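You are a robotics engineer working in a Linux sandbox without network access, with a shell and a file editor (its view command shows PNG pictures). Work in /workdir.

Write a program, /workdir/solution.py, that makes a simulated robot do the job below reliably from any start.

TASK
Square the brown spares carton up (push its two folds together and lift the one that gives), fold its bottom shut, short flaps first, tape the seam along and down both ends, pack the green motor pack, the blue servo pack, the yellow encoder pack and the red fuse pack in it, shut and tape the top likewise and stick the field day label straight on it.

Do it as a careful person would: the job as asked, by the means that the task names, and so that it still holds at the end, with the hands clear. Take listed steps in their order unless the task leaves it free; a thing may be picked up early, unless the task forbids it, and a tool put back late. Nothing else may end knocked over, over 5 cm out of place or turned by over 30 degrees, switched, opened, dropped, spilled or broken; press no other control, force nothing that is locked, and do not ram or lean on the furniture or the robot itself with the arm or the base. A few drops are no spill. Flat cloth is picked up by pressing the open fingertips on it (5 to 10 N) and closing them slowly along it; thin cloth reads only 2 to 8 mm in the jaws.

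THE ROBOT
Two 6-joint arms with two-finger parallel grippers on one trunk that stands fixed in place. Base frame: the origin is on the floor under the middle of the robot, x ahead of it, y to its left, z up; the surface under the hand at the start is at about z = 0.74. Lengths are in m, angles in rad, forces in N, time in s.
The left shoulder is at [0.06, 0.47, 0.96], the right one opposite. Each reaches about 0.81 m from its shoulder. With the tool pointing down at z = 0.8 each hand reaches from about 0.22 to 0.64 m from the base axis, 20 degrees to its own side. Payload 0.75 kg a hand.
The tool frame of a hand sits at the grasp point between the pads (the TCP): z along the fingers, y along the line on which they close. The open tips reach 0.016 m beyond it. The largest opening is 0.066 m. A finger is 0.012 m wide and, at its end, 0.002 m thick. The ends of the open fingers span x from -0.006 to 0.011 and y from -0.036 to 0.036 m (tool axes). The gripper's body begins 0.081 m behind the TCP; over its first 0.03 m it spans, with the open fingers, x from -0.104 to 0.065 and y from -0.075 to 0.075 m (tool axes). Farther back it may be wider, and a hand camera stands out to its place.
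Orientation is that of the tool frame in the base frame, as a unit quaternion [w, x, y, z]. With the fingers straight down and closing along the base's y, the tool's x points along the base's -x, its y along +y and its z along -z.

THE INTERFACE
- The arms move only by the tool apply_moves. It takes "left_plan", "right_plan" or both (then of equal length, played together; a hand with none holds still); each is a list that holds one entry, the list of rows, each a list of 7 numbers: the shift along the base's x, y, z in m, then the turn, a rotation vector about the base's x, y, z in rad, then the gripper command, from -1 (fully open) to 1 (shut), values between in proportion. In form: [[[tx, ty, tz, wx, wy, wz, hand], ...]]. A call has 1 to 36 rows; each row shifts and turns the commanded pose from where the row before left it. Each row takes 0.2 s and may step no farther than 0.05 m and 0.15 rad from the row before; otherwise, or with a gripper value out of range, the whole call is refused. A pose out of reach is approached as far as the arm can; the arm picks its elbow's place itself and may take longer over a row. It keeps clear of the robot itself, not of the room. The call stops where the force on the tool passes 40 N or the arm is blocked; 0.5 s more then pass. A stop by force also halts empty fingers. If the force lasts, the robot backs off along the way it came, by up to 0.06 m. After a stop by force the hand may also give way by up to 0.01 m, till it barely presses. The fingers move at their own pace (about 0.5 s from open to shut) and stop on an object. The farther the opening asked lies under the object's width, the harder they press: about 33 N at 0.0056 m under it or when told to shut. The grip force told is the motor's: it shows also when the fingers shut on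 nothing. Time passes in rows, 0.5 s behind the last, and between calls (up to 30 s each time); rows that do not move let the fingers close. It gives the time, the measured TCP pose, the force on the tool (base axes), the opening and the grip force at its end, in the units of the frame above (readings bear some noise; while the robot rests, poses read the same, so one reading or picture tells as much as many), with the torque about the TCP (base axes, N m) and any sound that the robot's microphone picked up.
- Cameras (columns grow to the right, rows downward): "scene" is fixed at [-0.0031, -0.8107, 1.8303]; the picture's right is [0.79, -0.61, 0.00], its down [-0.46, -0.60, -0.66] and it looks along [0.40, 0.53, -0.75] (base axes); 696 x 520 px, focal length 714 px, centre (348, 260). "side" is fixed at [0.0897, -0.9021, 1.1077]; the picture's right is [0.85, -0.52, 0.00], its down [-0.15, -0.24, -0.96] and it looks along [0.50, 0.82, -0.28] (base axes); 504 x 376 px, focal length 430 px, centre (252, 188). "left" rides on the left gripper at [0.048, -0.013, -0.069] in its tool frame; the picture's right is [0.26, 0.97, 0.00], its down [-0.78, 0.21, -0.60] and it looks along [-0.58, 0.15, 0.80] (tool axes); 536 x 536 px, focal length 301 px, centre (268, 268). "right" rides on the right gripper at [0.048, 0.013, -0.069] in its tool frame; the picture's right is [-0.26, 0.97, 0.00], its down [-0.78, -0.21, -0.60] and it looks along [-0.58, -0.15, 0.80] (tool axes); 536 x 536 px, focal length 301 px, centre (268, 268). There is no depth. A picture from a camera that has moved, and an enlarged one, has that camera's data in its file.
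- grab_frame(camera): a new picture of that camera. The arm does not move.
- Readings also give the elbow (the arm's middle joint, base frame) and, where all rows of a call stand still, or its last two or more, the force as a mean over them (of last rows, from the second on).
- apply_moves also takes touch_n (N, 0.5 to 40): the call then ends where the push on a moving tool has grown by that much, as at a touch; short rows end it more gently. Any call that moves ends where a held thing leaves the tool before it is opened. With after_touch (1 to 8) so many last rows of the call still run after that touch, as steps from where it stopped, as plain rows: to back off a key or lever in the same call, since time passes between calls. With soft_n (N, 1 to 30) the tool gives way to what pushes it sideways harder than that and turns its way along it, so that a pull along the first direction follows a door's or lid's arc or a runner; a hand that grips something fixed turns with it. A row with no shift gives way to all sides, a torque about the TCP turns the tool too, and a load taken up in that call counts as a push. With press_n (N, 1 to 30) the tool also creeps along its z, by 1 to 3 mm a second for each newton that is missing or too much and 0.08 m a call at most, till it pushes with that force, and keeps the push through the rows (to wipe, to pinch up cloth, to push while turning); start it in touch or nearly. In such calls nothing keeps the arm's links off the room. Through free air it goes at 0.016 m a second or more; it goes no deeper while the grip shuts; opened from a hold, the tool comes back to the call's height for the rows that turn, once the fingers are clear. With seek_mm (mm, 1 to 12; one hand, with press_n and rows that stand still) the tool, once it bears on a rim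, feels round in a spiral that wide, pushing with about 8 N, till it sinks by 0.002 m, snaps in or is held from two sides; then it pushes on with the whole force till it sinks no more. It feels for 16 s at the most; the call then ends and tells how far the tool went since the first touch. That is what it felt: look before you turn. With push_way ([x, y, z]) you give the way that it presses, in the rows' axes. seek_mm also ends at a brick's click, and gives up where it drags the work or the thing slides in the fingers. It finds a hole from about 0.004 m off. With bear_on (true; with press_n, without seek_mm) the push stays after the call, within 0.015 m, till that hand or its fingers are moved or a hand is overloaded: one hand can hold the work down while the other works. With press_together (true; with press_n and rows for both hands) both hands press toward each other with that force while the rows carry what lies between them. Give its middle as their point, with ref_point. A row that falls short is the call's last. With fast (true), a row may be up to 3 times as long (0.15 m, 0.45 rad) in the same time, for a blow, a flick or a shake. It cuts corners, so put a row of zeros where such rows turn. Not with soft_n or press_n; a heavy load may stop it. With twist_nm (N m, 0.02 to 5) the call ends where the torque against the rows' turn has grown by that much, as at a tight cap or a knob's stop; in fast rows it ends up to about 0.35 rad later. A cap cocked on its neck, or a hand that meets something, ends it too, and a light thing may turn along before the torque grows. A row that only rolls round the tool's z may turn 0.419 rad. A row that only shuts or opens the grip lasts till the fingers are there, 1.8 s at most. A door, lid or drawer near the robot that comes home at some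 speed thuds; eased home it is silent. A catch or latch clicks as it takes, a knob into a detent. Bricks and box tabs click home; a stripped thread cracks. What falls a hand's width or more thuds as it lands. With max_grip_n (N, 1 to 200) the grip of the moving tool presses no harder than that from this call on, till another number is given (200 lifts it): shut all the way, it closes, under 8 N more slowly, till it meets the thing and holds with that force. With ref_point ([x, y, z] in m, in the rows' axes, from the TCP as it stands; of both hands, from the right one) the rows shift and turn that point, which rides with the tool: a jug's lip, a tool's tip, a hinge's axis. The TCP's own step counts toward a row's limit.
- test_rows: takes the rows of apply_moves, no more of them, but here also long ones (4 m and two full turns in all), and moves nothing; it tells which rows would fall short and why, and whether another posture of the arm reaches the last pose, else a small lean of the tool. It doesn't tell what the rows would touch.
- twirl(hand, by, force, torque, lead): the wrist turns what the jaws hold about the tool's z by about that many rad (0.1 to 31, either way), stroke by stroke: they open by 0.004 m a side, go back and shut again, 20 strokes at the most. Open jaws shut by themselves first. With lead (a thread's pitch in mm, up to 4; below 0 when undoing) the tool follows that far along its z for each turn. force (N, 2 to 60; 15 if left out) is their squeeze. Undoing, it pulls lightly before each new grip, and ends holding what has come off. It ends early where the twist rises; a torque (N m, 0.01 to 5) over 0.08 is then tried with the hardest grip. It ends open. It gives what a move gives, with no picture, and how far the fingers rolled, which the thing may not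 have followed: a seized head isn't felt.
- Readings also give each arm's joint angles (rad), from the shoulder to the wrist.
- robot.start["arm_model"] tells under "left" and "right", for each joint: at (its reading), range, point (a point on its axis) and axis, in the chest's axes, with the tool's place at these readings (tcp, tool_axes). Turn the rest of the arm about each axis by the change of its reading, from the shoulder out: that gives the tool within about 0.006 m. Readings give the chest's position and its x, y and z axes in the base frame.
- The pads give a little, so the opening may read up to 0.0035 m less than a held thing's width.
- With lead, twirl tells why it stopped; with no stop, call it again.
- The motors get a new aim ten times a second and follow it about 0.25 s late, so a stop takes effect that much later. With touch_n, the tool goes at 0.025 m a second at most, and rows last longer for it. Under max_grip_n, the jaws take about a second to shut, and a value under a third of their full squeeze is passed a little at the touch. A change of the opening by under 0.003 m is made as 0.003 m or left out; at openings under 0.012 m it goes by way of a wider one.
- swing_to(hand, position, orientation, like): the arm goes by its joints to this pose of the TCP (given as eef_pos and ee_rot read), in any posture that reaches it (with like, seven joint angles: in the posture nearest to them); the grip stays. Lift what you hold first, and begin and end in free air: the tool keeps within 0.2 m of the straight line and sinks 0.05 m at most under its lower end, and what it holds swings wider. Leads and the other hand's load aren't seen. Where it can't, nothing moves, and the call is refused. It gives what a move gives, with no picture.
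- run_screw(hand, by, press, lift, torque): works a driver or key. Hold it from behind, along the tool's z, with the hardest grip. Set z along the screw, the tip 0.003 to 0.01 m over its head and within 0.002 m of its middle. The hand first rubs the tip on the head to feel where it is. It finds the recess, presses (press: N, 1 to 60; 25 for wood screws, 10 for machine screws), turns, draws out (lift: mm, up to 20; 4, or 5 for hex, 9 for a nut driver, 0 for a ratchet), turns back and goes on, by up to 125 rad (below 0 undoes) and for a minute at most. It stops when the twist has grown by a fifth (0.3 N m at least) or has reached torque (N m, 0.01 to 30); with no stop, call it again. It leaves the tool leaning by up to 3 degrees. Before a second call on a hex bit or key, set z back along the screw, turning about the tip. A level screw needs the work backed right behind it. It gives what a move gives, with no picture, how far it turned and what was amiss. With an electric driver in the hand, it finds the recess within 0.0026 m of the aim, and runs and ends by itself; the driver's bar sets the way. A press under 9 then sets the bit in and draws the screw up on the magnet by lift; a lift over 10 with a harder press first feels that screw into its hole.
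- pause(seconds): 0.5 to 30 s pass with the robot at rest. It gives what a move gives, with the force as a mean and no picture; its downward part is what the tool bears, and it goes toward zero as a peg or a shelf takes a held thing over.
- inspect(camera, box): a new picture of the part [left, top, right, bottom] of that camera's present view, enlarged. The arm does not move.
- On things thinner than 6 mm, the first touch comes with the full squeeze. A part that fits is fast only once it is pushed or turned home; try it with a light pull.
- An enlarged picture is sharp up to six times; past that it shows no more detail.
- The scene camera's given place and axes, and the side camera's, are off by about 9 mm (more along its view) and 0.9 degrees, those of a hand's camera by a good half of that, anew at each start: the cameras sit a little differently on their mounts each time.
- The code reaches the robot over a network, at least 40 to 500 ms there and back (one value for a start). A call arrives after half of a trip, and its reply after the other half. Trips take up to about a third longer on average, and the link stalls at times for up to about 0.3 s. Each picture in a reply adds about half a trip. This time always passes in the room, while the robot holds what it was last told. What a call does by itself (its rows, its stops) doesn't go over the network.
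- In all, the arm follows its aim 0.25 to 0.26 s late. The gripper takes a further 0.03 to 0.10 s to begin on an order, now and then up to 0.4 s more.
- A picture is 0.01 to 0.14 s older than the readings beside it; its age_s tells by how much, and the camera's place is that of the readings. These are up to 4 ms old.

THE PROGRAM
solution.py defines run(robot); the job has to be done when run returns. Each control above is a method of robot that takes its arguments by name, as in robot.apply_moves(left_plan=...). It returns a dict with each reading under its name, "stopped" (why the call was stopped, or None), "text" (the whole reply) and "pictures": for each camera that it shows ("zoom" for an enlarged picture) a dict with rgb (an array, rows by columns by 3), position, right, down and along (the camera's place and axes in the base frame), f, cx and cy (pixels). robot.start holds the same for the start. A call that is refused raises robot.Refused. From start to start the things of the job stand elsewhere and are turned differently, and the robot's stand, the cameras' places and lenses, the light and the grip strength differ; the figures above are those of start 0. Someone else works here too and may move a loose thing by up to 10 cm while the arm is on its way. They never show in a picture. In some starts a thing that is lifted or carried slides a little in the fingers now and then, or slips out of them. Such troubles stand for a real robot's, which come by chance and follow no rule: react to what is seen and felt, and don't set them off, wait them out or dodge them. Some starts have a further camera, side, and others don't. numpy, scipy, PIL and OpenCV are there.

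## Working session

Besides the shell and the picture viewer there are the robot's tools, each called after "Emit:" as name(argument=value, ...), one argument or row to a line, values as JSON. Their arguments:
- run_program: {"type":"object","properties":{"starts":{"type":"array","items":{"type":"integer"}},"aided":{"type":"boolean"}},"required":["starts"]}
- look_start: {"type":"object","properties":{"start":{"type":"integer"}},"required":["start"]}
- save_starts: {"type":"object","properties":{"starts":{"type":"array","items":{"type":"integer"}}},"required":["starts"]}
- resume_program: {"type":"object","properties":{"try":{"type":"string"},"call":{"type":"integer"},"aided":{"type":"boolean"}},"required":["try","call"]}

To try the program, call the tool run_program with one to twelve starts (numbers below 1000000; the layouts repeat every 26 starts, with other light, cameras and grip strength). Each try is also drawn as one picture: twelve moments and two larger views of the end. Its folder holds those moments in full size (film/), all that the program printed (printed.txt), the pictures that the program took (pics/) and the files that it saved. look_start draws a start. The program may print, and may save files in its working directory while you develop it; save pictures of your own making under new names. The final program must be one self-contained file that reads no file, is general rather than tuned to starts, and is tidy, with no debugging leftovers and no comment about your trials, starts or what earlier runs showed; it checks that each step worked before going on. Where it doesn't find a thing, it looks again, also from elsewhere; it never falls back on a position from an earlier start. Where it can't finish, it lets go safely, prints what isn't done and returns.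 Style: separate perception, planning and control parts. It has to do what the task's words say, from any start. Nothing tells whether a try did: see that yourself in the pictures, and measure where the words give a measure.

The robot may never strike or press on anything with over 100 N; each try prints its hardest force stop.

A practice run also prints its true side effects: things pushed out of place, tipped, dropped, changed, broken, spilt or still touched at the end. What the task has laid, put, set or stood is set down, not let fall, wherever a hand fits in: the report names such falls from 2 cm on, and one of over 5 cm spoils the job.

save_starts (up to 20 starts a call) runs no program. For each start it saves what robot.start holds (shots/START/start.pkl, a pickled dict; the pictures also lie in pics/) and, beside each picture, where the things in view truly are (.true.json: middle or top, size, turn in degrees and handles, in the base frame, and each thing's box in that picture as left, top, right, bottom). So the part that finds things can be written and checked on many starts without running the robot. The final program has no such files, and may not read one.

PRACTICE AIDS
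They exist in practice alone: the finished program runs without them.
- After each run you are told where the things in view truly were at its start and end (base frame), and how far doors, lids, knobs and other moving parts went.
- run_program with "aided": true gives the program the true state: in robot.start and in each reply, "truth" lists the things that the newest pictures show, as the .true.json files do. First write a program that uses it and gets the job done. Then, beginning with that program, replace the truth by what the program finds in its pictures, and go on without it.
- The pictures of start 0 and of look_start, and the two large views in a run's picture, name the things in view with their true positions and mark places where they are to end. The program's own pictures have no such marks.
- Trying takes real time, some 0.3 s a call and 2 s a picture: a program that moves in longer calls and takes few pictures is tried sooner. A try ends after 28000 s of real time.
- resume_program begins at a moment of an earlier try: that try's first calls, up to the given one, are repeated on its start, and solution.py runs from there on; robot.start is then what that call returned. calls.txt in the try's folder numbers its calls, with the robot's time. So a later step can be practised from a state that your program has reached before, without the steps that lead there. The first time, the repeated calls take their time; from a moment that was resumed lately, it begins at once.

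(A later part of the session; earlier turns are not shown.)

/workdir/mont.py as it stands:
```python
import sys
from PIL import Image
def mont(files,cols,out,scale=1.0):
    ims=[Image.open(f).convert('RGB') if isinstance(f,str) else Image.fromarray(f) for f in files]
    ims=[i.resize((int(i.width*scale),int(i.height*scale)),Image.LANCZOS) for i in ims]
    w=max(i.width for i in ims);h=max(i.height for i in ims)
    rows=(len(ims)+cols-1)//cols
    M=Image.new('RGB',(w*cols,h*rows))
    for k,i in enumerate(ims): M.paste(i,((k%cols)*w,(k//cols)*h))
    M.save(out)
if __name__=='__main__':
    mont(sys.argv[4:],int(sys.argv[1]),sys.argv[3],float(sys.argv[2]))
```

View /workdir/v/a.png

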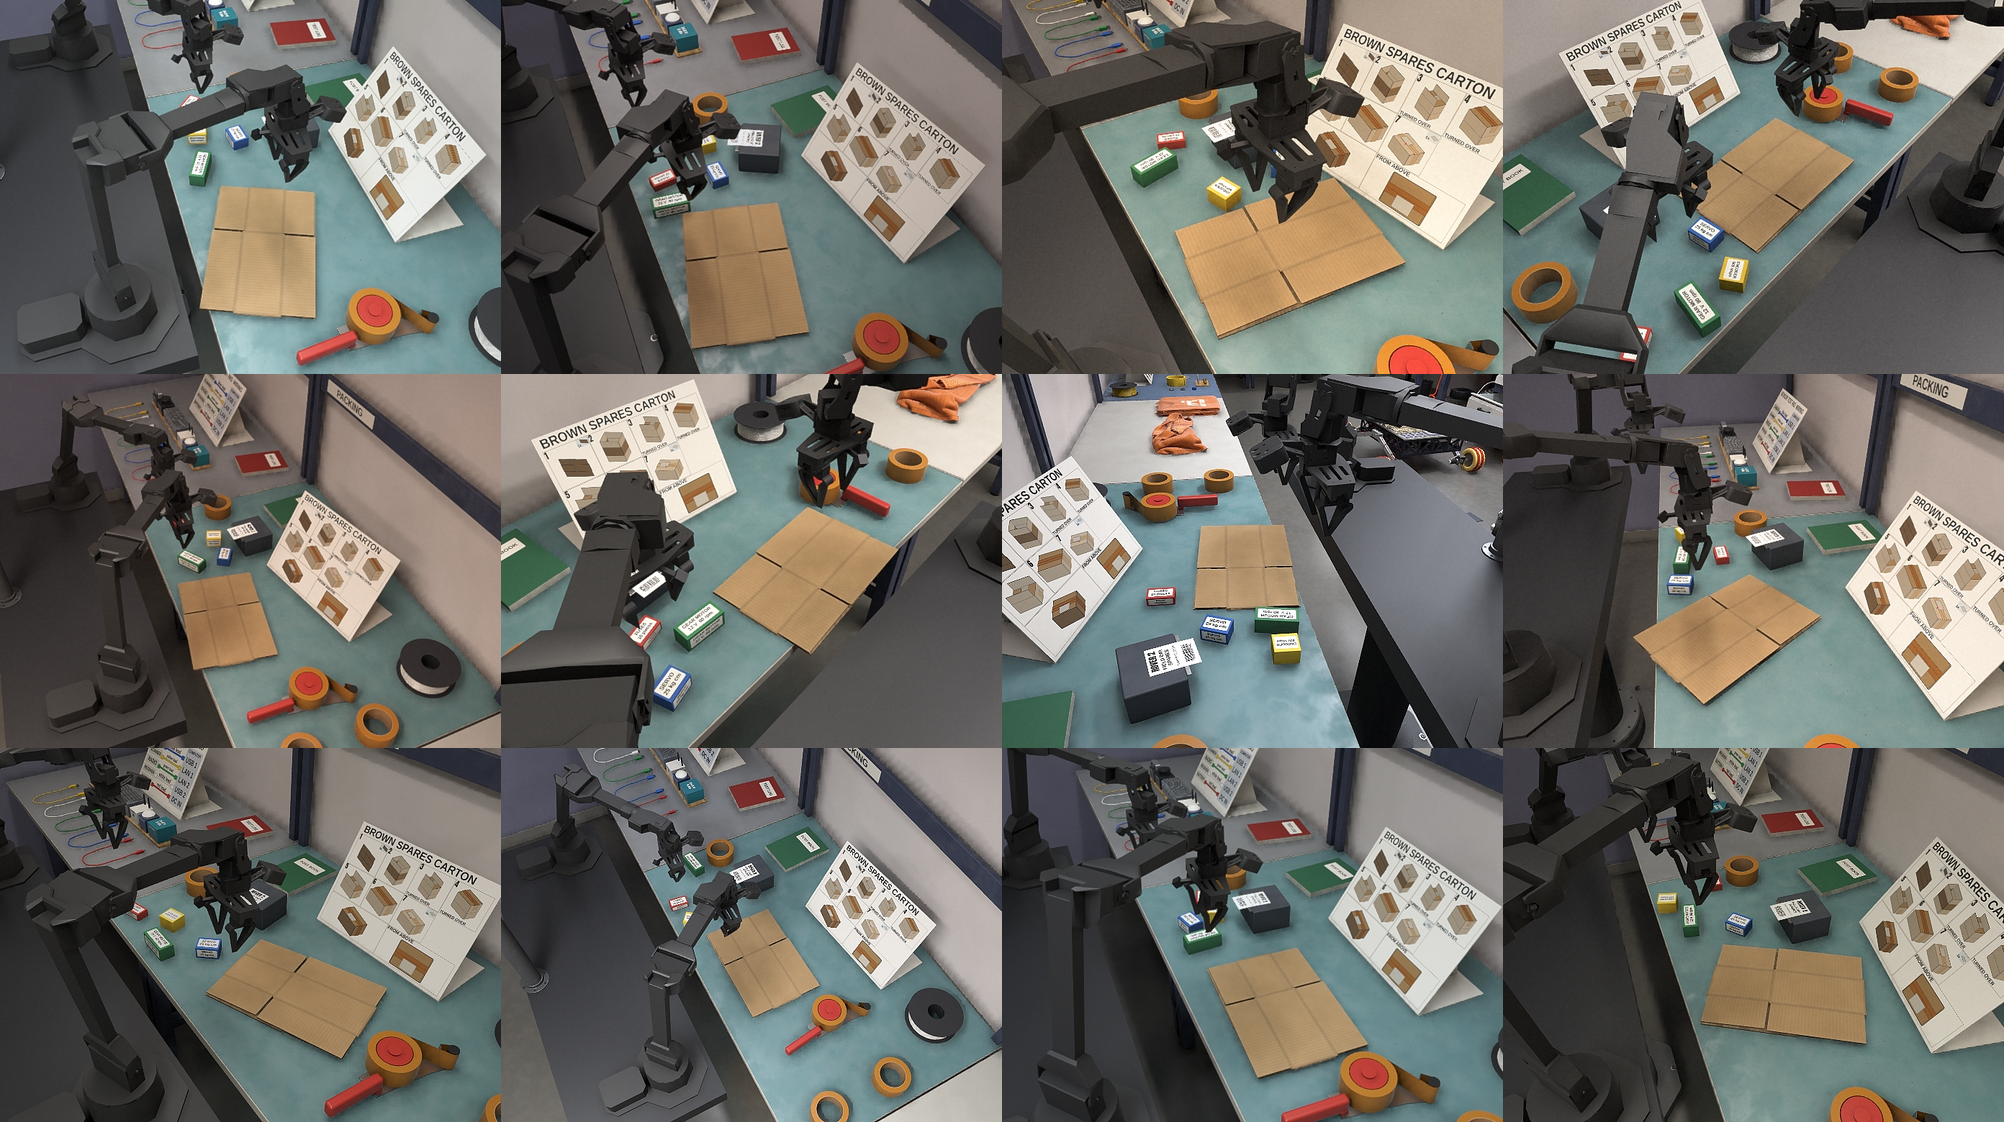

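```bash
cd /workdir; cat > solution.py <<'E'
import os,sys
def run(robot):
    print(os.getcwd(), os.listdir('.'), sys.path, sys.version)
    print([m for m in dir(robot) if not m.startswith('__')])
    print(robot.start.keys())
    for box in ([410,95,690,360],[450,380,630,520],[260,150,360,240]):
        r=robot.inspect(camera='scene',box=box)
        print(r['text'], {k:v['rgb'].shape for k,v in r['pictures'].items()})
    r=robot.inspect(camera='right',box=[240,280,520,536])
    r=robot.inspect(camera='right',box=[0,130,200,330])
    r=robot.inspect(camera='left',box=[170,280,310,420])
    r=robot.inspect(camera='side',box=[280,90,504,290])
    r=robot.inspect(camera='side',box=[160,200,410,340])
    r=robot.inspect(camera='side',box=[320,260,504,376])
    r=robot.inspect(camera='side',box=[170,140,280,230])
    print(r.keys())
    print(r.get('truth'))
E
```

```text
(no output)
```

Emit:
run_program(
  starts=[0],
  aided=true,
)

```text
start 0: the program ran to its end; ended at 1 s after 10 calls; force stops 0; side effects: none; picture: runs/003_start0/film.png
truly, at the start (base frame, m): green motor pack middle [0.368, -0.038, 0.76], turned -35.0 degrees; brown spares carton inside top [0.482, -0.208, 0.818], turned -84.0 degrees; blue servo pack middle [0.516, -0.033, 0.757], turned 90.0 degrees; yellow encoder pack middle [0.45, 0.188, 0.759], turned 167.0 degrees; red fuse pack middle [0.363, 0.071, 0.752], turned -14.0 degrees; field day label middle [0.581, 0.077, 0.815], turned -91.0 degrees; brown spares carton back bottom flap middle [0.455, -0.362, 0.751], turned to 0.0 degrees (shut 90.0, open 0.0); brown spares carton right bottom flap middle [0.463, -0.397, 0.744], turned to -0.0 degrees (shut 90.0, open 0.0); brown spares carton back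 wall middle [0.543, -0.352, 0.751], turned to 178.0 degrees (shut 90.0, open 0.0); brown spares carton right wall middle [0.547, -0.387, 0.744], turned to 2.0 degrees (shut 90.0, open 0.0); brown spares carton front bottom flap middle [0.438, -0.213, 0.742], turned to 0.0 degrees (shut 90.0, open 0.0); brown spares carton left bottom flap middle [0.438, -0.178, 0.748], turned to 0.0 degrees (shut 90.0, open 0.0); label feeder middle [0.617, 0.076, 0.777], turned -91.0 degrees; brown spares carton back top flap middle [0.631, -0.342, 0.751], turned to 0.0 degrees (shut 90.0, open 0.0); brown spares carton right top flap middle [0.631, -0.378, 0.744], turned to -0.0 degrees (shut 90.0, open 0.0); brown spares carton left wall middle [0.522, -0.168, 0.748], turned to 2.0 degrees (shut 90.0, open 0.0)
truly, at the end (base frame, m): green motor pack middle [0.368, -0.038, 0.76], turned -35.0 degrees; brown spares carton inside top [0.482, -0.208, 0.818], turned -84.0 degrees; blue servo pack middle [0.516, -0.033, 0.757], turned 90.0 degrees; yellow encoder pack middle [0.45, 0.188, 0.759], turned 167.0 degrees; red fuse pack middle [0.363, 0.071, 0.752], turned -14.0 degrees; field day label middle [0.581, 0.077, 0.815], turned -91.0 degrees; brown spares carton back bottom flap middle [0.455, -0.362, 0.751], turned to 0.0 degrees (shut 90.0, open 0.0); brown spares carton right bottom flap middle [0.463, -0.397, 0.744], turned to -0.0 degrees (shut 90.0, open 0.0); brown spares carton back wall middle [0.543, -0.352, 0.751], turned to 178.0 degrees (shut 90.0, open 0.0); brown spares carton right wall middle [0.547, -0.387, 0.744], turned to 2.0 degrees (shut 90.0, open 0.0); brown spares carton front bottom flap middle [0.438, -0.213, 0.742], turned to 0.0 degrees (shut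 90.0, open 0.0); brown spares carton left bottom flap middle [0.438, -0.178, 0.748], turned to 0.0 degrees (shut 90.0, open 0.0); label feeder middle [0.617, 0.076, 0.777], turned -91.0 degrees; brown spares carton back top flap middle [0.631, -0.342, 0.751], turned to 0.0 degrees (shut 90.0, open 0.0); brown spares carton right top flap middle [0.631, -0.378, 0.744], turned to -0.0 degrees (shut 90.0, open 0.0); brown spares carton left wall middle [0.522, -0.168, 0.748], turned to 2.0 degrees (shut 90.0, open 0.0)
truly, parts that move: brown spares carton back bottom flap turns from 90 (shut) to 0 (open) degrees: 0 at the start, 0 to 0 on the way, 0 at the end; brown spares carton right bottom flap turns from 90 (shut) to 0 (open) degrees: -0 at the start, -0 to -0 on the way, -0 at the end; brown spares carton back wall turns from 90 (shut) to 0 (open) degrees: 178 at the start, 178 to 178 on the way, 178 at the end; brown spares carton right wall turns from 90 (shut) to 0 (open) degrees: 2 at the start, 2 to 2 on the way, 2 at the end; brown spares carton front bottom flap turns from 90 (shut) to 0 (open) degrees: 0 at the start, 0 to 0 on the way, 0 at the end; brown spares carton left bottom flap turns from 90 (shut) to 0 (open) degrees: 0 at the start, 0 to 0 on the way, 0 at the end; brown spares carton back top flap turns from 90 (shut) to 0 (open) degrees: 0 at the start, 0 to 0 on the way, 0 at the end; brown spares carton right top flap turns from 90 (shut) to 0 (open) degrees: -0 at the start, -0 to -0 on the way, -0 at the end
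167.0, 'tilt': 0, 'foot_top_z': [0.74, 0.778]}, {'name': 'red fuse pack', 'centre': [0.363, 0.071, 0.752], 'size': [0.066, 0.038, 0.024], 'yaw': -14.0, 'tilt': 0, 'foot_top_z': [0.74, 0.764]}, {'name': 'field day label', 'centre': [0.581, 0.077, 0.815], 'size': [0.062, 0.093, 0.0], 'yaw': -91.0, 'tilt': 0, 'foot_top_z': [0.814, 0.816]}, {'name': 'brown spares carton back bottom flap', 'centre': [0.455, -0.362, 0.751], 'handles': [[0.429, -0.401, 0.751]], 'moves': 'turns', 'axis': [0.11, -0.99, 0.0], 'pivot': [0.493, -0.358, 0.751], 'now': 0.0, 'shut_open': [90.0, 0.0]}, {'name': 'brown spares carton right bottom flap', 'centre': [0.463, -0.397, 0.744], 'handles': [[0.43, -0.376, 0.744]], 'moves': 'turns', 'axis': [-0.11, 0.99, -0.03], 'pivot': [0.501, -0.392, 0.744], 'now': -0.0, 'shut_open': [90.0, 0.0]}, {'name': 'brown spares carton back wall', 'centre': [0.543, -0.352, 0.751], 'moves': 'turns', 'axis': [-0.99, -0.11, 0.0], 'pivot': [0.555, -0.462, 0.749], 'now': 178.0, 'shut_open': [90.0, 0.0]}, {'name': 'brown spares carton right wall', 'centre': [0.547, -0.387, 0.744], 'moves': 'turns', 'axis': [-0.99, -0.11, 0.0], 'pivot': [0.539, -0.313, 0.743], 'now': 2.0, 'shut_open': [90.0, 0.0]}, {'name': 'brown spares carton front bottom flap', 'centre': [0.438, -0.213, 0.742], 'handles': [[0.404, -0.181, 0.742]], 'moves': 'turns', 'axis': [-0.11, 0.99, 0.0], 'pivot': [0.476, -0.209, 0.742], 'now': 0.0, 'shut_open': [90.0, 0.0]}, {'name': 'brown spares carton left bottom flap', 'centre': [0.438, -0.178, 0.748], 'handles': [[0.411, -0.205, 0.749]], 'moves': 'turns', 'axis': [0.11, -0.99, 0.03], 'pivot': [0.476, -0.174, 0.748], 'now': 0.0, 'shut_open': [90.0, 0.0]}, {'name': 'label feeder', 'centre': [0.617, 0.076, 0.777], 'size': [0.12, 0.118, 0.075], 'yaw': -91.0, 'tilt': 0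, 'foot_top_z': [0.74, 0.815]}, {'name': 'brown spares carton back top flap', 'centre': [0.631, -0.342, 0.751], 'handles': [[0.661, -0.339, 0.751]], 'moves': 'turns', 'axis': [-0.11, 0.99, 0.0], 'pivot': [0.593, -0.347, 0.751], 'now': 0.0, 'shut_open': [90.0, 0.0]}, {'name': 'brown spares carton right top flap', 'centre': [0.631, -0.378, 0.744], 'handles': [[0.661, -0.374, 0.744]], 'moves': 'turns', 'axis': [0.11, -0.99, 0.03], 'pivot': [0.593, -0.382, 0.744], 'now': -0.0, 'shut_open': [90.0, 0.0]}, {'name': 'brown spares carton left wall', 'centre': [0.522, -0.168, 0.748], 'moves': 'turns', 'axis': [-0.99, -0.11, 0.0], 'pivot': [0.531, -0.243, 0.749], 'now': 2.0, 'shut_open': [90.0, 0.0]}]
```

```bash
cd /workdir; ls -R runs/003_start0 | head -60; head -c 2500 runs/003_start0/printed.txt; cat runs/003_start0/calls.txt
```

```text
runs/003_start0:
calls.txt
film
film.png
pics
printed.txt
solution.py

runs/003_start0/film:
00_0s.png
01_0s.png
02_0s.png
03_0s.png
04_0s.png
05_0s.png
06_1s.png
07_1s.png
08_1s.png
09_1s.png
10_1s.png
11_1s.png

runs/003_start0/pics:
000_left.json
000_left.png
000_right.json
000_right.png
000_scene.json
000_scene.png
000_side.json
000_side.png
001_zoom.json
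001_zoom.png
002_zoom.json
002_zoom.png
003_zoom.json
003_zoom.png
004_zoom.json
004_zoom.png
005_zoom.json
005_zoom.png
006_zoom.json
006_zoom.png
007_zoom.json
007_zoom.png
008_zoom.json
008_zoom.png
009_zoom.json
009_zoom.png
010_zoom.json
010_zoom.png
['Refused', '_answer', '_n', 'start']
dict_keys(['stopped', 'text', 'time_s', 'left_eef_pos', 'left_ee_rot', 'left_ft_force', 'left_moment', 'left_finger_gap', 'left_finger_force', 'left_joint angles', 'left_elbow', 'right_eef_pos', 'right_ee_rot', 'right_ft_force', 'right_moment', 'right_finger_gap', 'right_finger_force', 'right_joint angles', 'right_elbow', 'chest position', 'chest axes', 'truth', 'pictures', 'arm_model'])
1.96 times; it has an f, cx and cy of its own {'zoom': (520, 696, 3)}
3.71 times; it has an f, cx and cy of its own {'zoom': (520, 696, 3)}
5.78 times; it has an f, cx and cy of its own {'zoom': (520, 696, 3)}
dict_keys(['stopped', 'text', '4.18 times; it has an f, cx and cy of its own', 'truth', 'pictures'])
[{'name': 'green motor pack', 'centre': [0.368, -0.038, 0.76], 'size': [0.096, 0.042, 0.04], 'yaw': -35.0, 'tilt': 0, 'foot_top_z': [0.74, 0.78]}, {'name': 'brown spares carton inside', 'top': [0.482, -0.208, 0.818], 'size': [0.208, 0.138], 'yaw': -84.0}, {'name': 'blue servo pack', 'centre': [0.516, -0.033, 0.757], 'size': [0.062, 0.046, 0.034], 'yaw': 90.0, 'tilt': 0, 'foot_top_z': [0.74, 0.774]}, {'name': 'yellow encoder pack', 'centre': [0.45, 0.188, 0.759], 'size': [0.054, 0.048, 0.038], 'yaw': 167.0, 'tilt': 0, 'foot_top_z': [0.74, 0.778]}, {'name': 'red fuse pack', 'centre': [0.363, 0.071, 0.752], 'size': [0.066, 0.038, 0.024], 'yaw': -14.0, 'tilt': 0, 'foot_top_z': [0.74, 0.764]}, {'name': 'field day label', 'centre': [0.581, 0.077, 0.815], 'size': [0.062, 0.093, 0.0], 'yaw': -91.0, 'tilt':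 0, 'foot_top_z': [0.814, 0.816]}, {'name': 'brown spares carton back bottom flap', 'centre': [0.455, -0.362, 0.751], 'handles': [[0.429, -0.401, 0.751]], 'moves': 'turns', 'axis': [0.11, -0.99, 0.0], 'pivot': [0.493, -0.358, 0.751], 'now': 0.0, 'shut_open': [90.0, 0.0]}, {'name': 'brown spares carton right bottom flap', 'centre': [0.463, -0.397, 0.744], 'handles': [[0.43, -0.376, 0.744]], 'moves': 'turns', 'axis': [-0.11, 0.99, -0.01 0.1 s inspect
2 0.2 s inspect
3 0.2 s inspect
4 0.3 s inspect
5 0.4 s inspect
6 0.5 s inspect
7 0.6 s inspect
8 0.7 s inspect
9 0.8 s inspect
10 0.8 s inspect
```

```bash
cd /workdir; P=runs/003_start0/pics; python3 mont.py 2 1.2 v/a.png $P/001_zoom.png $P/002_zoom.png $P/003_zoom.png $P/006_zoom.png; python3 mont.py 3 1 v/b.png $P/004_zoom.png $P/005_zoom.png $P/007_zoom.png $P/008_zoom.png $P/009_zoom.png $P/010_zoom.png
```

```text
(no output)
```

View /workdir/v/a.png

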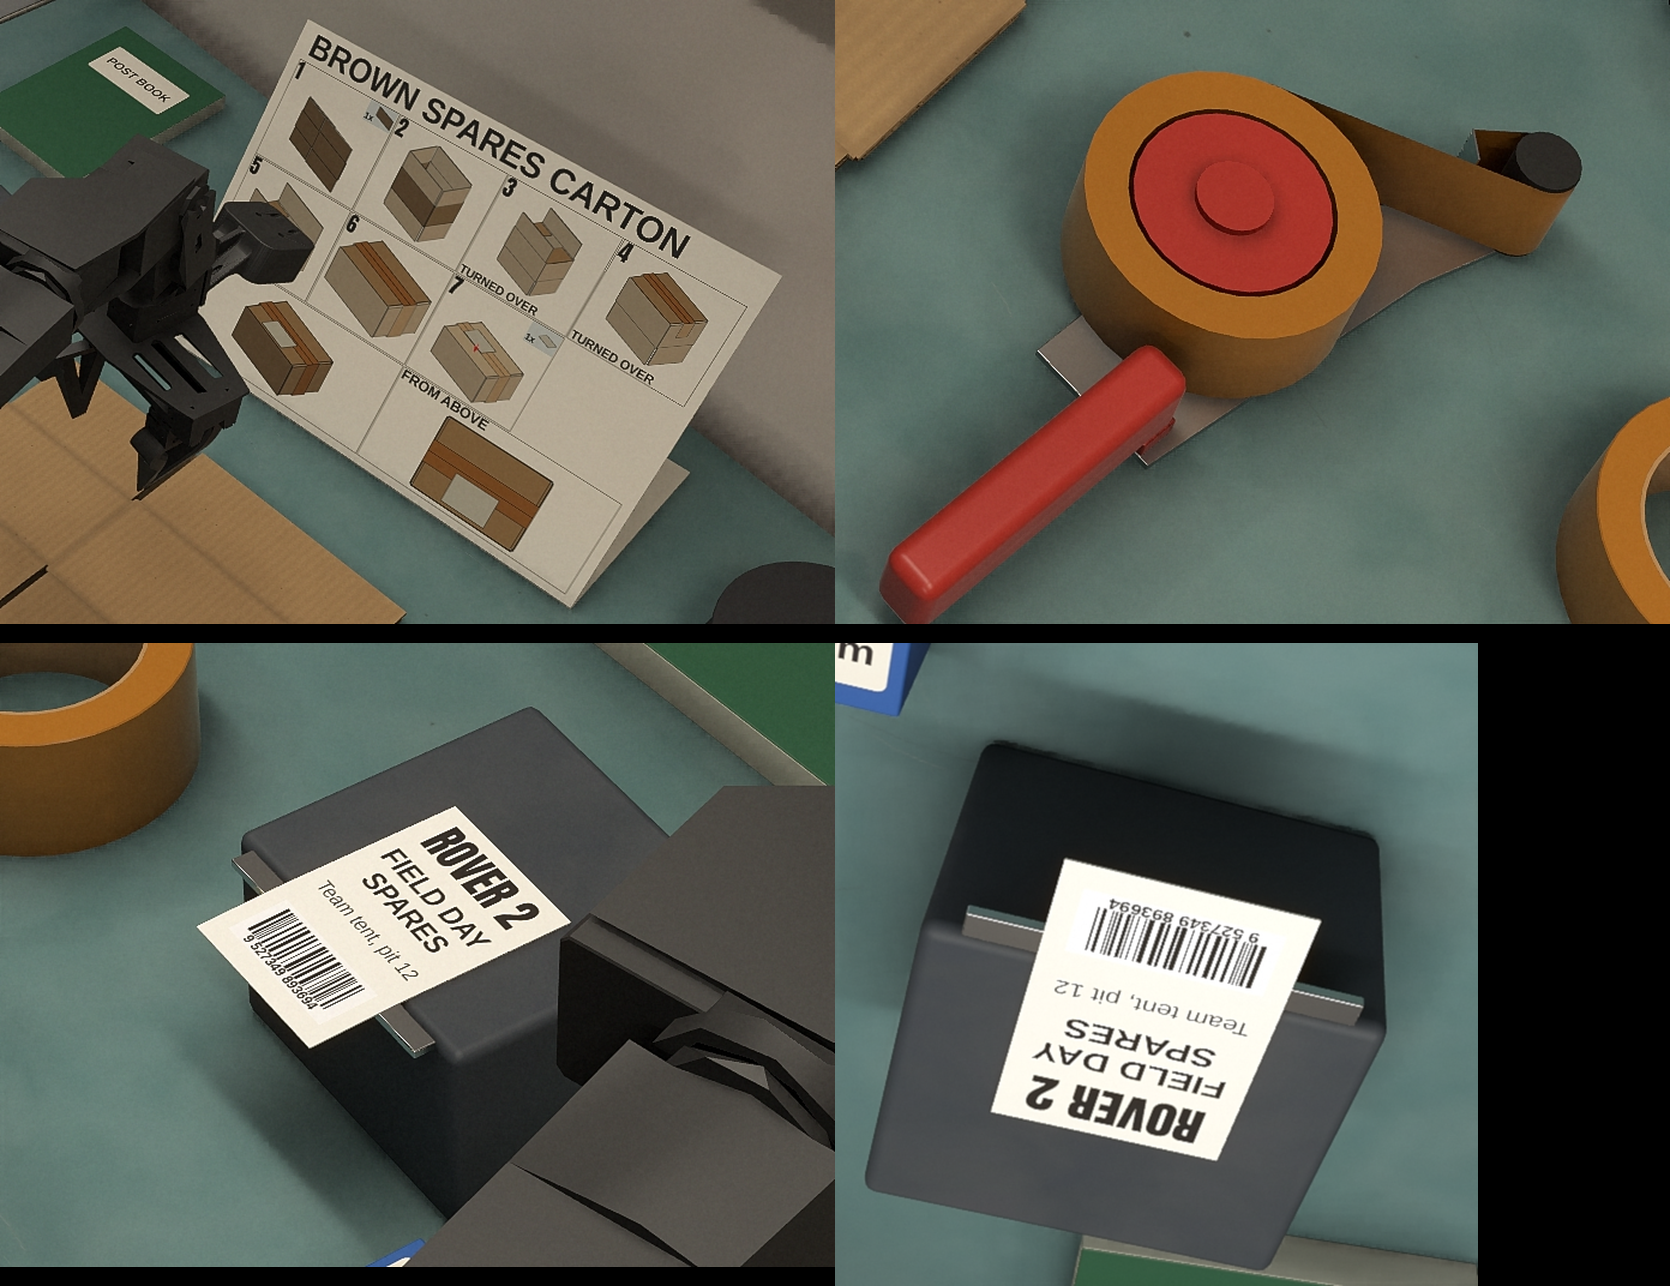

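View /workdir/v/b.png

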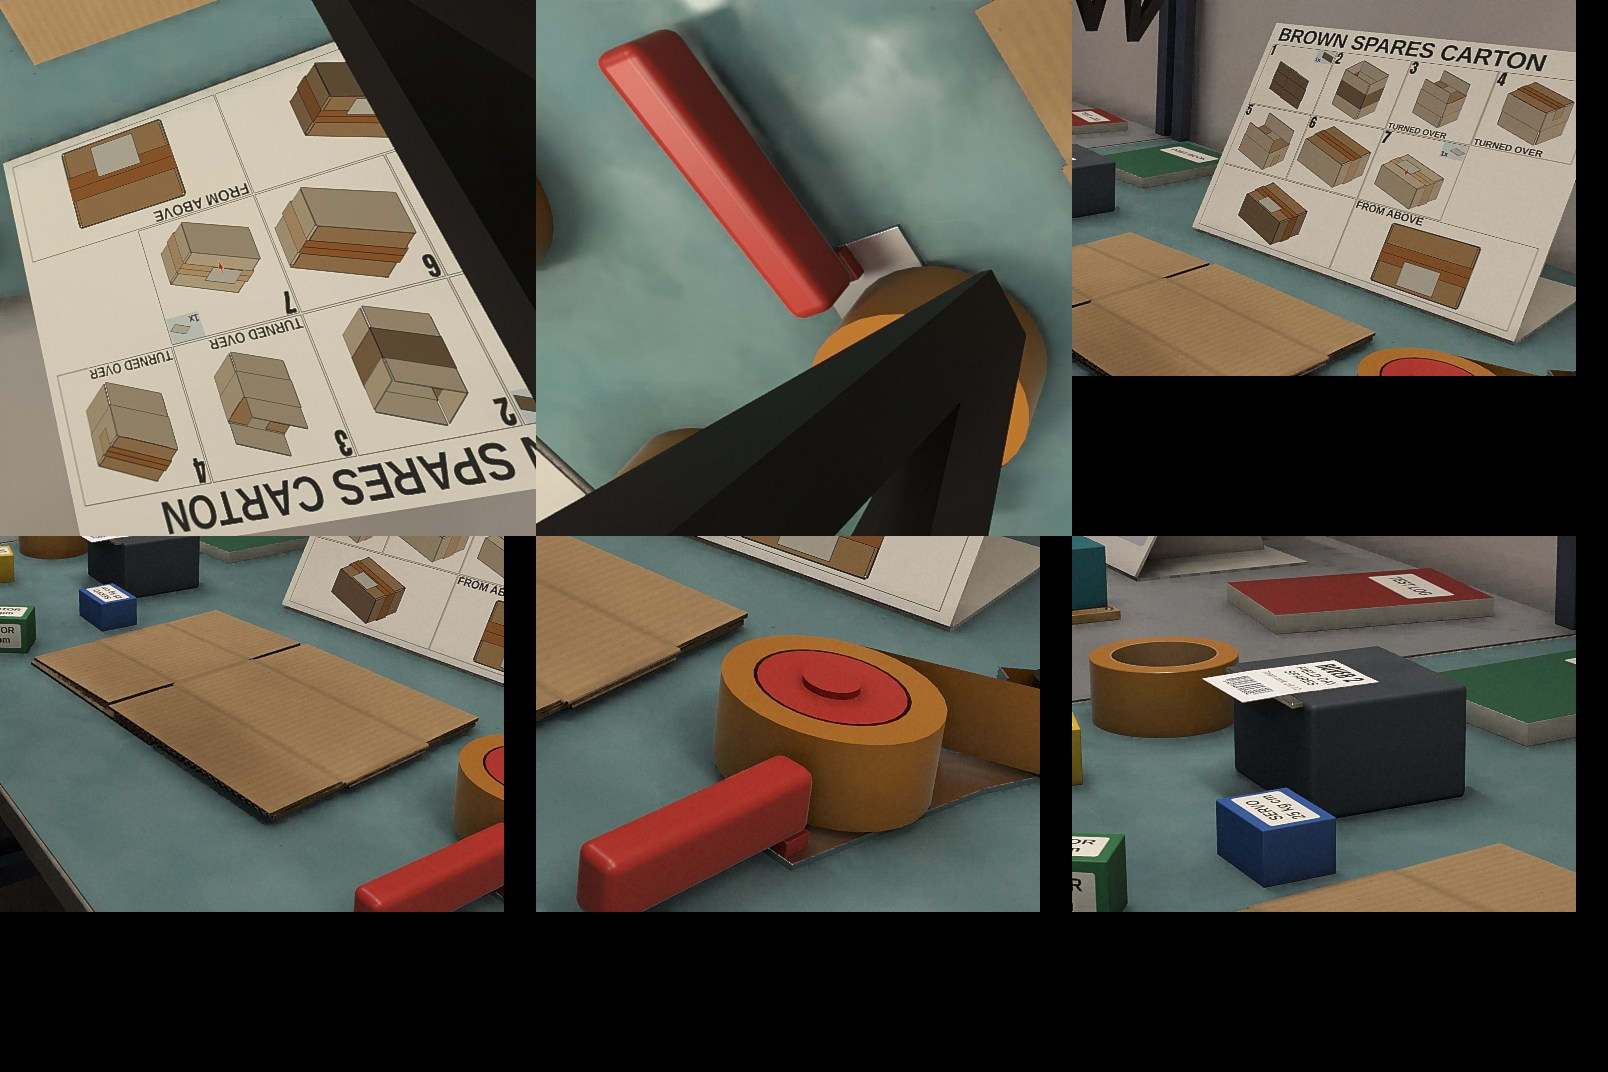

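```bash
cd /workdir; cat > solution.py <<'E'
import time, numpy as np
from scipy.spatial.transform import Rotation as Rot
def Rq(q): return Rot.from_quat([q[1],q[2],q[3],q[0]]).as_matrix()
def frame(z,y):
    z=np.array(z,float);z/=np.linalg.norm(z);y=np.array(y,float);y-=z*(y@z);y/=np.linalg.norm(y)
    return np.c_[np.cross(y,z),y,z]
class A:
    def __init__(s,robot,h):
        s.r=robot;s.h=h;s.p=np.array(robot.start[h+'_eef_pos']);s.R=Rq(robot.start[h+'_ee_rot'])
    def go(s,p,R,g=-1,step=0.03,**k):
        d=np.array(p)-s.p;w=Rot.from_matrix(R@s.R.T).as_rotvec()
        n=int(max(1,np.ceil(np.linalg.norm(d)/step),np.ceil(np.linalg.norm(w)/0.12)))
        t=time.time()
        r=s.r.apply_moves(**{s.h+'_plan':[[list(d/n)+list(w/n)+[g]]*n]},**k)
        s.p=np.array(p,float);s.R=R
        print('go',n,'wall %.1f'%(time.time()-t),r['time_s'],r['stopped'],list(r['pictures']),'err',np.round((np.array(r[s.h+'_eef_pos'])-s.p)*1000,1),np.round(np.degrees(Rot.from_matrix(Rq(r[s.h+'_ee_rot'])@R.T).as_rotvec()),1),r[s.h+'_ft_force'])
        return r
def run(robot):
    a=A(robot,'right')
    D=frame([0,0,-1],[0,1,0])
    r=a.go([0.5,-0.56,0.92],D)
    print(r['text'][:1500])
    t=time.time();r=robot.grab_frame(camera='right');print(time.time()-t, r.keys())
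    r=a.go([0.56,-0.62,0.86],D)
    r=robot.grab_frame(camera='right')
    r=a.go([0.56,-0.62,0.86],D)
    r=a.go([0.56,-0.62,0.86],D)
    r=a.go([0.58,-0.68,0.84],D)
    r=robot.grab_frame(camera='right')
    r=a.go([0.55,-0.35,0.95],frame([0.3,0,-1],[0,1,0]))
    r=robot.grab_frame(camera='right')
    r=robot.test_rows(right_plan=[[[0.5,0,0,0,0,0,-1]]])
    print(r)
E
```

```text
(no output)
```

Emit:
run_program(
  starts=[0],
)

```text
start 0: the program ran to its end; ended at 10 s after 11 calls; force stops 0; side effects: none; picture: runs/004_start0/film.png
truly, at the start (base frame, m): green motor pack middle [0.368, -0.038, 0.76], turned -35.0 degrees; brown spares carton inside top [0.482, -0.208, 0.818], turned -84.0 degrees; blue servo pack middle [0.516, -0.033, 0.757], turned 90.0 degrees; yellow encoder pack middle [0.45, 0.188, 0.759], turned 167.0 degrees; red fuse pack middle [0.363, 0.071, 0.752], turned -14.0 degrees; field day label middle [0.581, 0.077, 0.815], turned -91.0 degrees; brown spares carton back bottom flap middle [0.455, -0.362, 0.751], turned to 0.0 degrees (shut 90.0, open 0.0); brown spares carton right bottom flap middle [0.463, -0.397, 0.744], turned to -0.0 degrees (shut 90.0, open 0.0); brown spares carton back wall middle [0.543, -0.352, 0.751], turned to 178.0 degrees (shut 90.0, open 0.0); brown spares carton right wall middle [0.547, -0.387, 0.744], turned to 2.0 degrees (shut 90.0, open 0.0); brown spares carton front bottom flap middle [0.438, -0.213, 0.742], turned to 0.0 degrees (shut 90.0, open 0.0); brown spares carton left bottom flap middle [0.438, -0.178, 0.748], turned to 0.0 degrees (shut 90.0, open 0.0); label feeder middle [0.617, 0.076, 0.777], turned -91.0 degrees; brown spares carton back top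 flap middle [0.631, -0.342, 0.751], turned to 0.0 degrees (shut 90.0, open 0.0); brown spares carton right top flap middle [0.631, -0.378, 0.744], turned to -0.0 degrees (shut 90.0, open 0.0); brown spares carton left wall middle [0.522, -0.168, 0.748], turned to 2.0 degrees (shut 90.0, open 0.0)
truly, at the end (base frame, m): green motor pack middle [0.368, -0.038, 0.76], turned -35.0 degrees; brown spares carton inside top [0.482, -0.208, 0.818], turned -84.0 degrees; blue servo pack middle [0.516, -0.033, 0.757], turned 90.0 degrees; yellow encoder pack middle [0.45, 0.188, 0.759], turned 167.0 degrees; red fuse pack middle [0.363, 0.071, 0.752], turned -14.0 degrees; field day label middle [0.581, 0.077, 0.815], turned -91.0 degrees; brown spares carton back wall middle [0.543, -0.352, 0.751], turned to 178.0 degrees (shut 90.0, open 0.0); brown spares carton right wall middle [0.547, -0.387, 0.744], turned to 2.0 degrees (shut 90.0, open 0.0); brown spares carton back top flap middle [0.631, -0.342, 0.751], turned to 0.0 degrees (shut 90.0, open 0.0); brown spares carton back bottom flap middle [0.455, -0.362, 0.751], turned to 0.0 degrees (shut 90.0, open 0.0); brown spares carton right top flap middle [0.631, -0.378, 0.744], turned to -0.0 degrees (shut 90.0, open 0.0); brown spares carton right bottom flap middle [0.463, -0.397, 0.744], turned to -0.0 degrees (shut 90.0, open 0.0); brown spares carton front top flap middle [0.614, -0.193, 0.742], turned to 0.0 degrees (shut 90.0, open 0.0); brown spares carton front bottom flap middle [0.438, -0.213, 0.742], turned to 0.0 degrees (shut 90.0, open 0.0); brown spares carton left wall middle [0.522, -0.168, 0.748], turned to 2.0 degrees (shut 90.0, open 0.0); brown spares carton left top flap middle [0.607, -0.159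, 0.748], turned to 0.0 degrees (shut 90.0, open 0.0)
truly, parts that move: brown spares carton back bottom flap turns from 90 (shut) to 0 (open) degrees: 0 at the start, 0 to 0 on the way, 0 at the end; brown spares carton right bottom flap turns from 90 (shut) to 0 (open) degrees: -0 at the start, -0 to -0 on the way, -0 at the end; brown spares carton back wall turns from 90 (shut) to 0 (open) degrees: 178 at the start, 178 to 178 on the way, 178 at the end; brown spares carton right wall turns from 90 (shut) to 0 (open) degrees: 2 at the start, 2 to 2 on the way, 2 at the end; brown spares carton front bottom flap turns from 90 (shut) to 0 (open) degrees: 0 at the start, 0 to 0 on the way, 0 at the end; brown spares carton left bottom flap turns from 90 (shut) to 0 (open) degrees: 0 at the start, 0 to 0 on the way, 0 at the end; brown spares carton back top flap turns from 90 (shut) to 0 (open) degrees: 0 at the start, 0 to 0 on the way, 0 at the end; brown spares carton right top flap turns from 90 (shut) to 0 (open) degrees: -0 at the start, -0 to -0 on the way, -0 at the end
go 9 wall 2.1 2.4 None [] err [-5.2  1.2  0.8] [ 0.2  0.5 -0.2] [-3.7, 1.2, -0.3]
time_s: 2.4
left_eef_pos: [0.3469, 0.0572, 0.9869]
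left_ee_rot: [-0.006, 0.003, 1.0, 0.008]
left_ft_force: [-1.1, 3.0, -1.4]
left_moment: [-0.02, -0.06, 0.0]
left_finger_gap: 0.066
left_finger_force: 0.1
left_joint angles: [0.963, 0.546, 0.0, 1.019, 0.002, 1.595, 0.956]
left_elbow: [0.178, 0.2999, 1.1851]
right_eef_pos: [0.4948, -0.5588, 0.9208]
right_ee_rot: [-0.004, 0.002, 1.0, 0.002]
right_ft_force: [-3.7, 1.2, -0.3]
right_moment: [-0.01, 0.15, -0.02]
right_finger_gap: 0.066
right_finger_force: 0.0
right_joint angles: [-0.202, 0.363, 0.0, 1.543, 0.0, 1.246, -0.201]
right_elbow: [0.2191, -0.503, 1.2191]
right joints allow a turn about the tool's z of: [3.142, -2.793]
chest position: [-0.0001, 0.0001, 0.96]
chest axes: [[1.0, 0.0, 0.0], [0.0, 1.0, 0.0], [0.0, 0.0, 1.0]]
1.0098607540130615 dict_keys(['stopped', 'text', 'taken', 'pictures'])
go 4 wall 1.2 3.8 None [] err [-5.1  1.4 -1. ] [ 0.6  0.1 -0.2] [-5.1, 0.2, -0.9]
go 1 wall 0.7 4.7 None [] err [-4.5  1.2 -1. ] [ 0.6  0.  -0.2] [-6.0, 1.5, 0.2]
go 1 wall 0.7 5.4 None [] err [-4.4  1.2 -1. ] [ 0.6  0.  -0.2] [-4.9, 1.5, 0.5]
go 3 wall 1.6 6.6 None [] err [-4.   1.3 -1. ] [ 0.6  0.1 -0.3] [-6.6, 2.4, 0.2]
go 12 wall 2.5 9.7 None [] err [ -4.1  -0.5 -13.7] [-0.3  1.6  0.2] [2.2, 1.1, -1.5]
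{'stopped': None, 'text': 'right hand would fall short: row 1 (row 1: the arm is stretched; short by 0.367 m and 0.0 rad; no clear posture reaches the last pose from here)', 'right hand would fall short': 'row 1 (row 1: the arm is stretched; short by 0.367 m and 0.0 rad; no clear posture reaches the last pose from here)', 'pictures': {}}
```

```bash
cd /workdir; P=runs/004_start0/pics; ls $P; python3 mont.py 2 1.3 v/a.png $P/00[1-9]_right.png
```

```text
000_left.json
000_left.png
000_right.json
000_right.png
000_scene.json
000_scene.png
000_side.json
000_side.png
002_right.json
002_right.png
004_right.json
004_right.png
009_right.json
009_right.png
011_right.json
011_right.png
```

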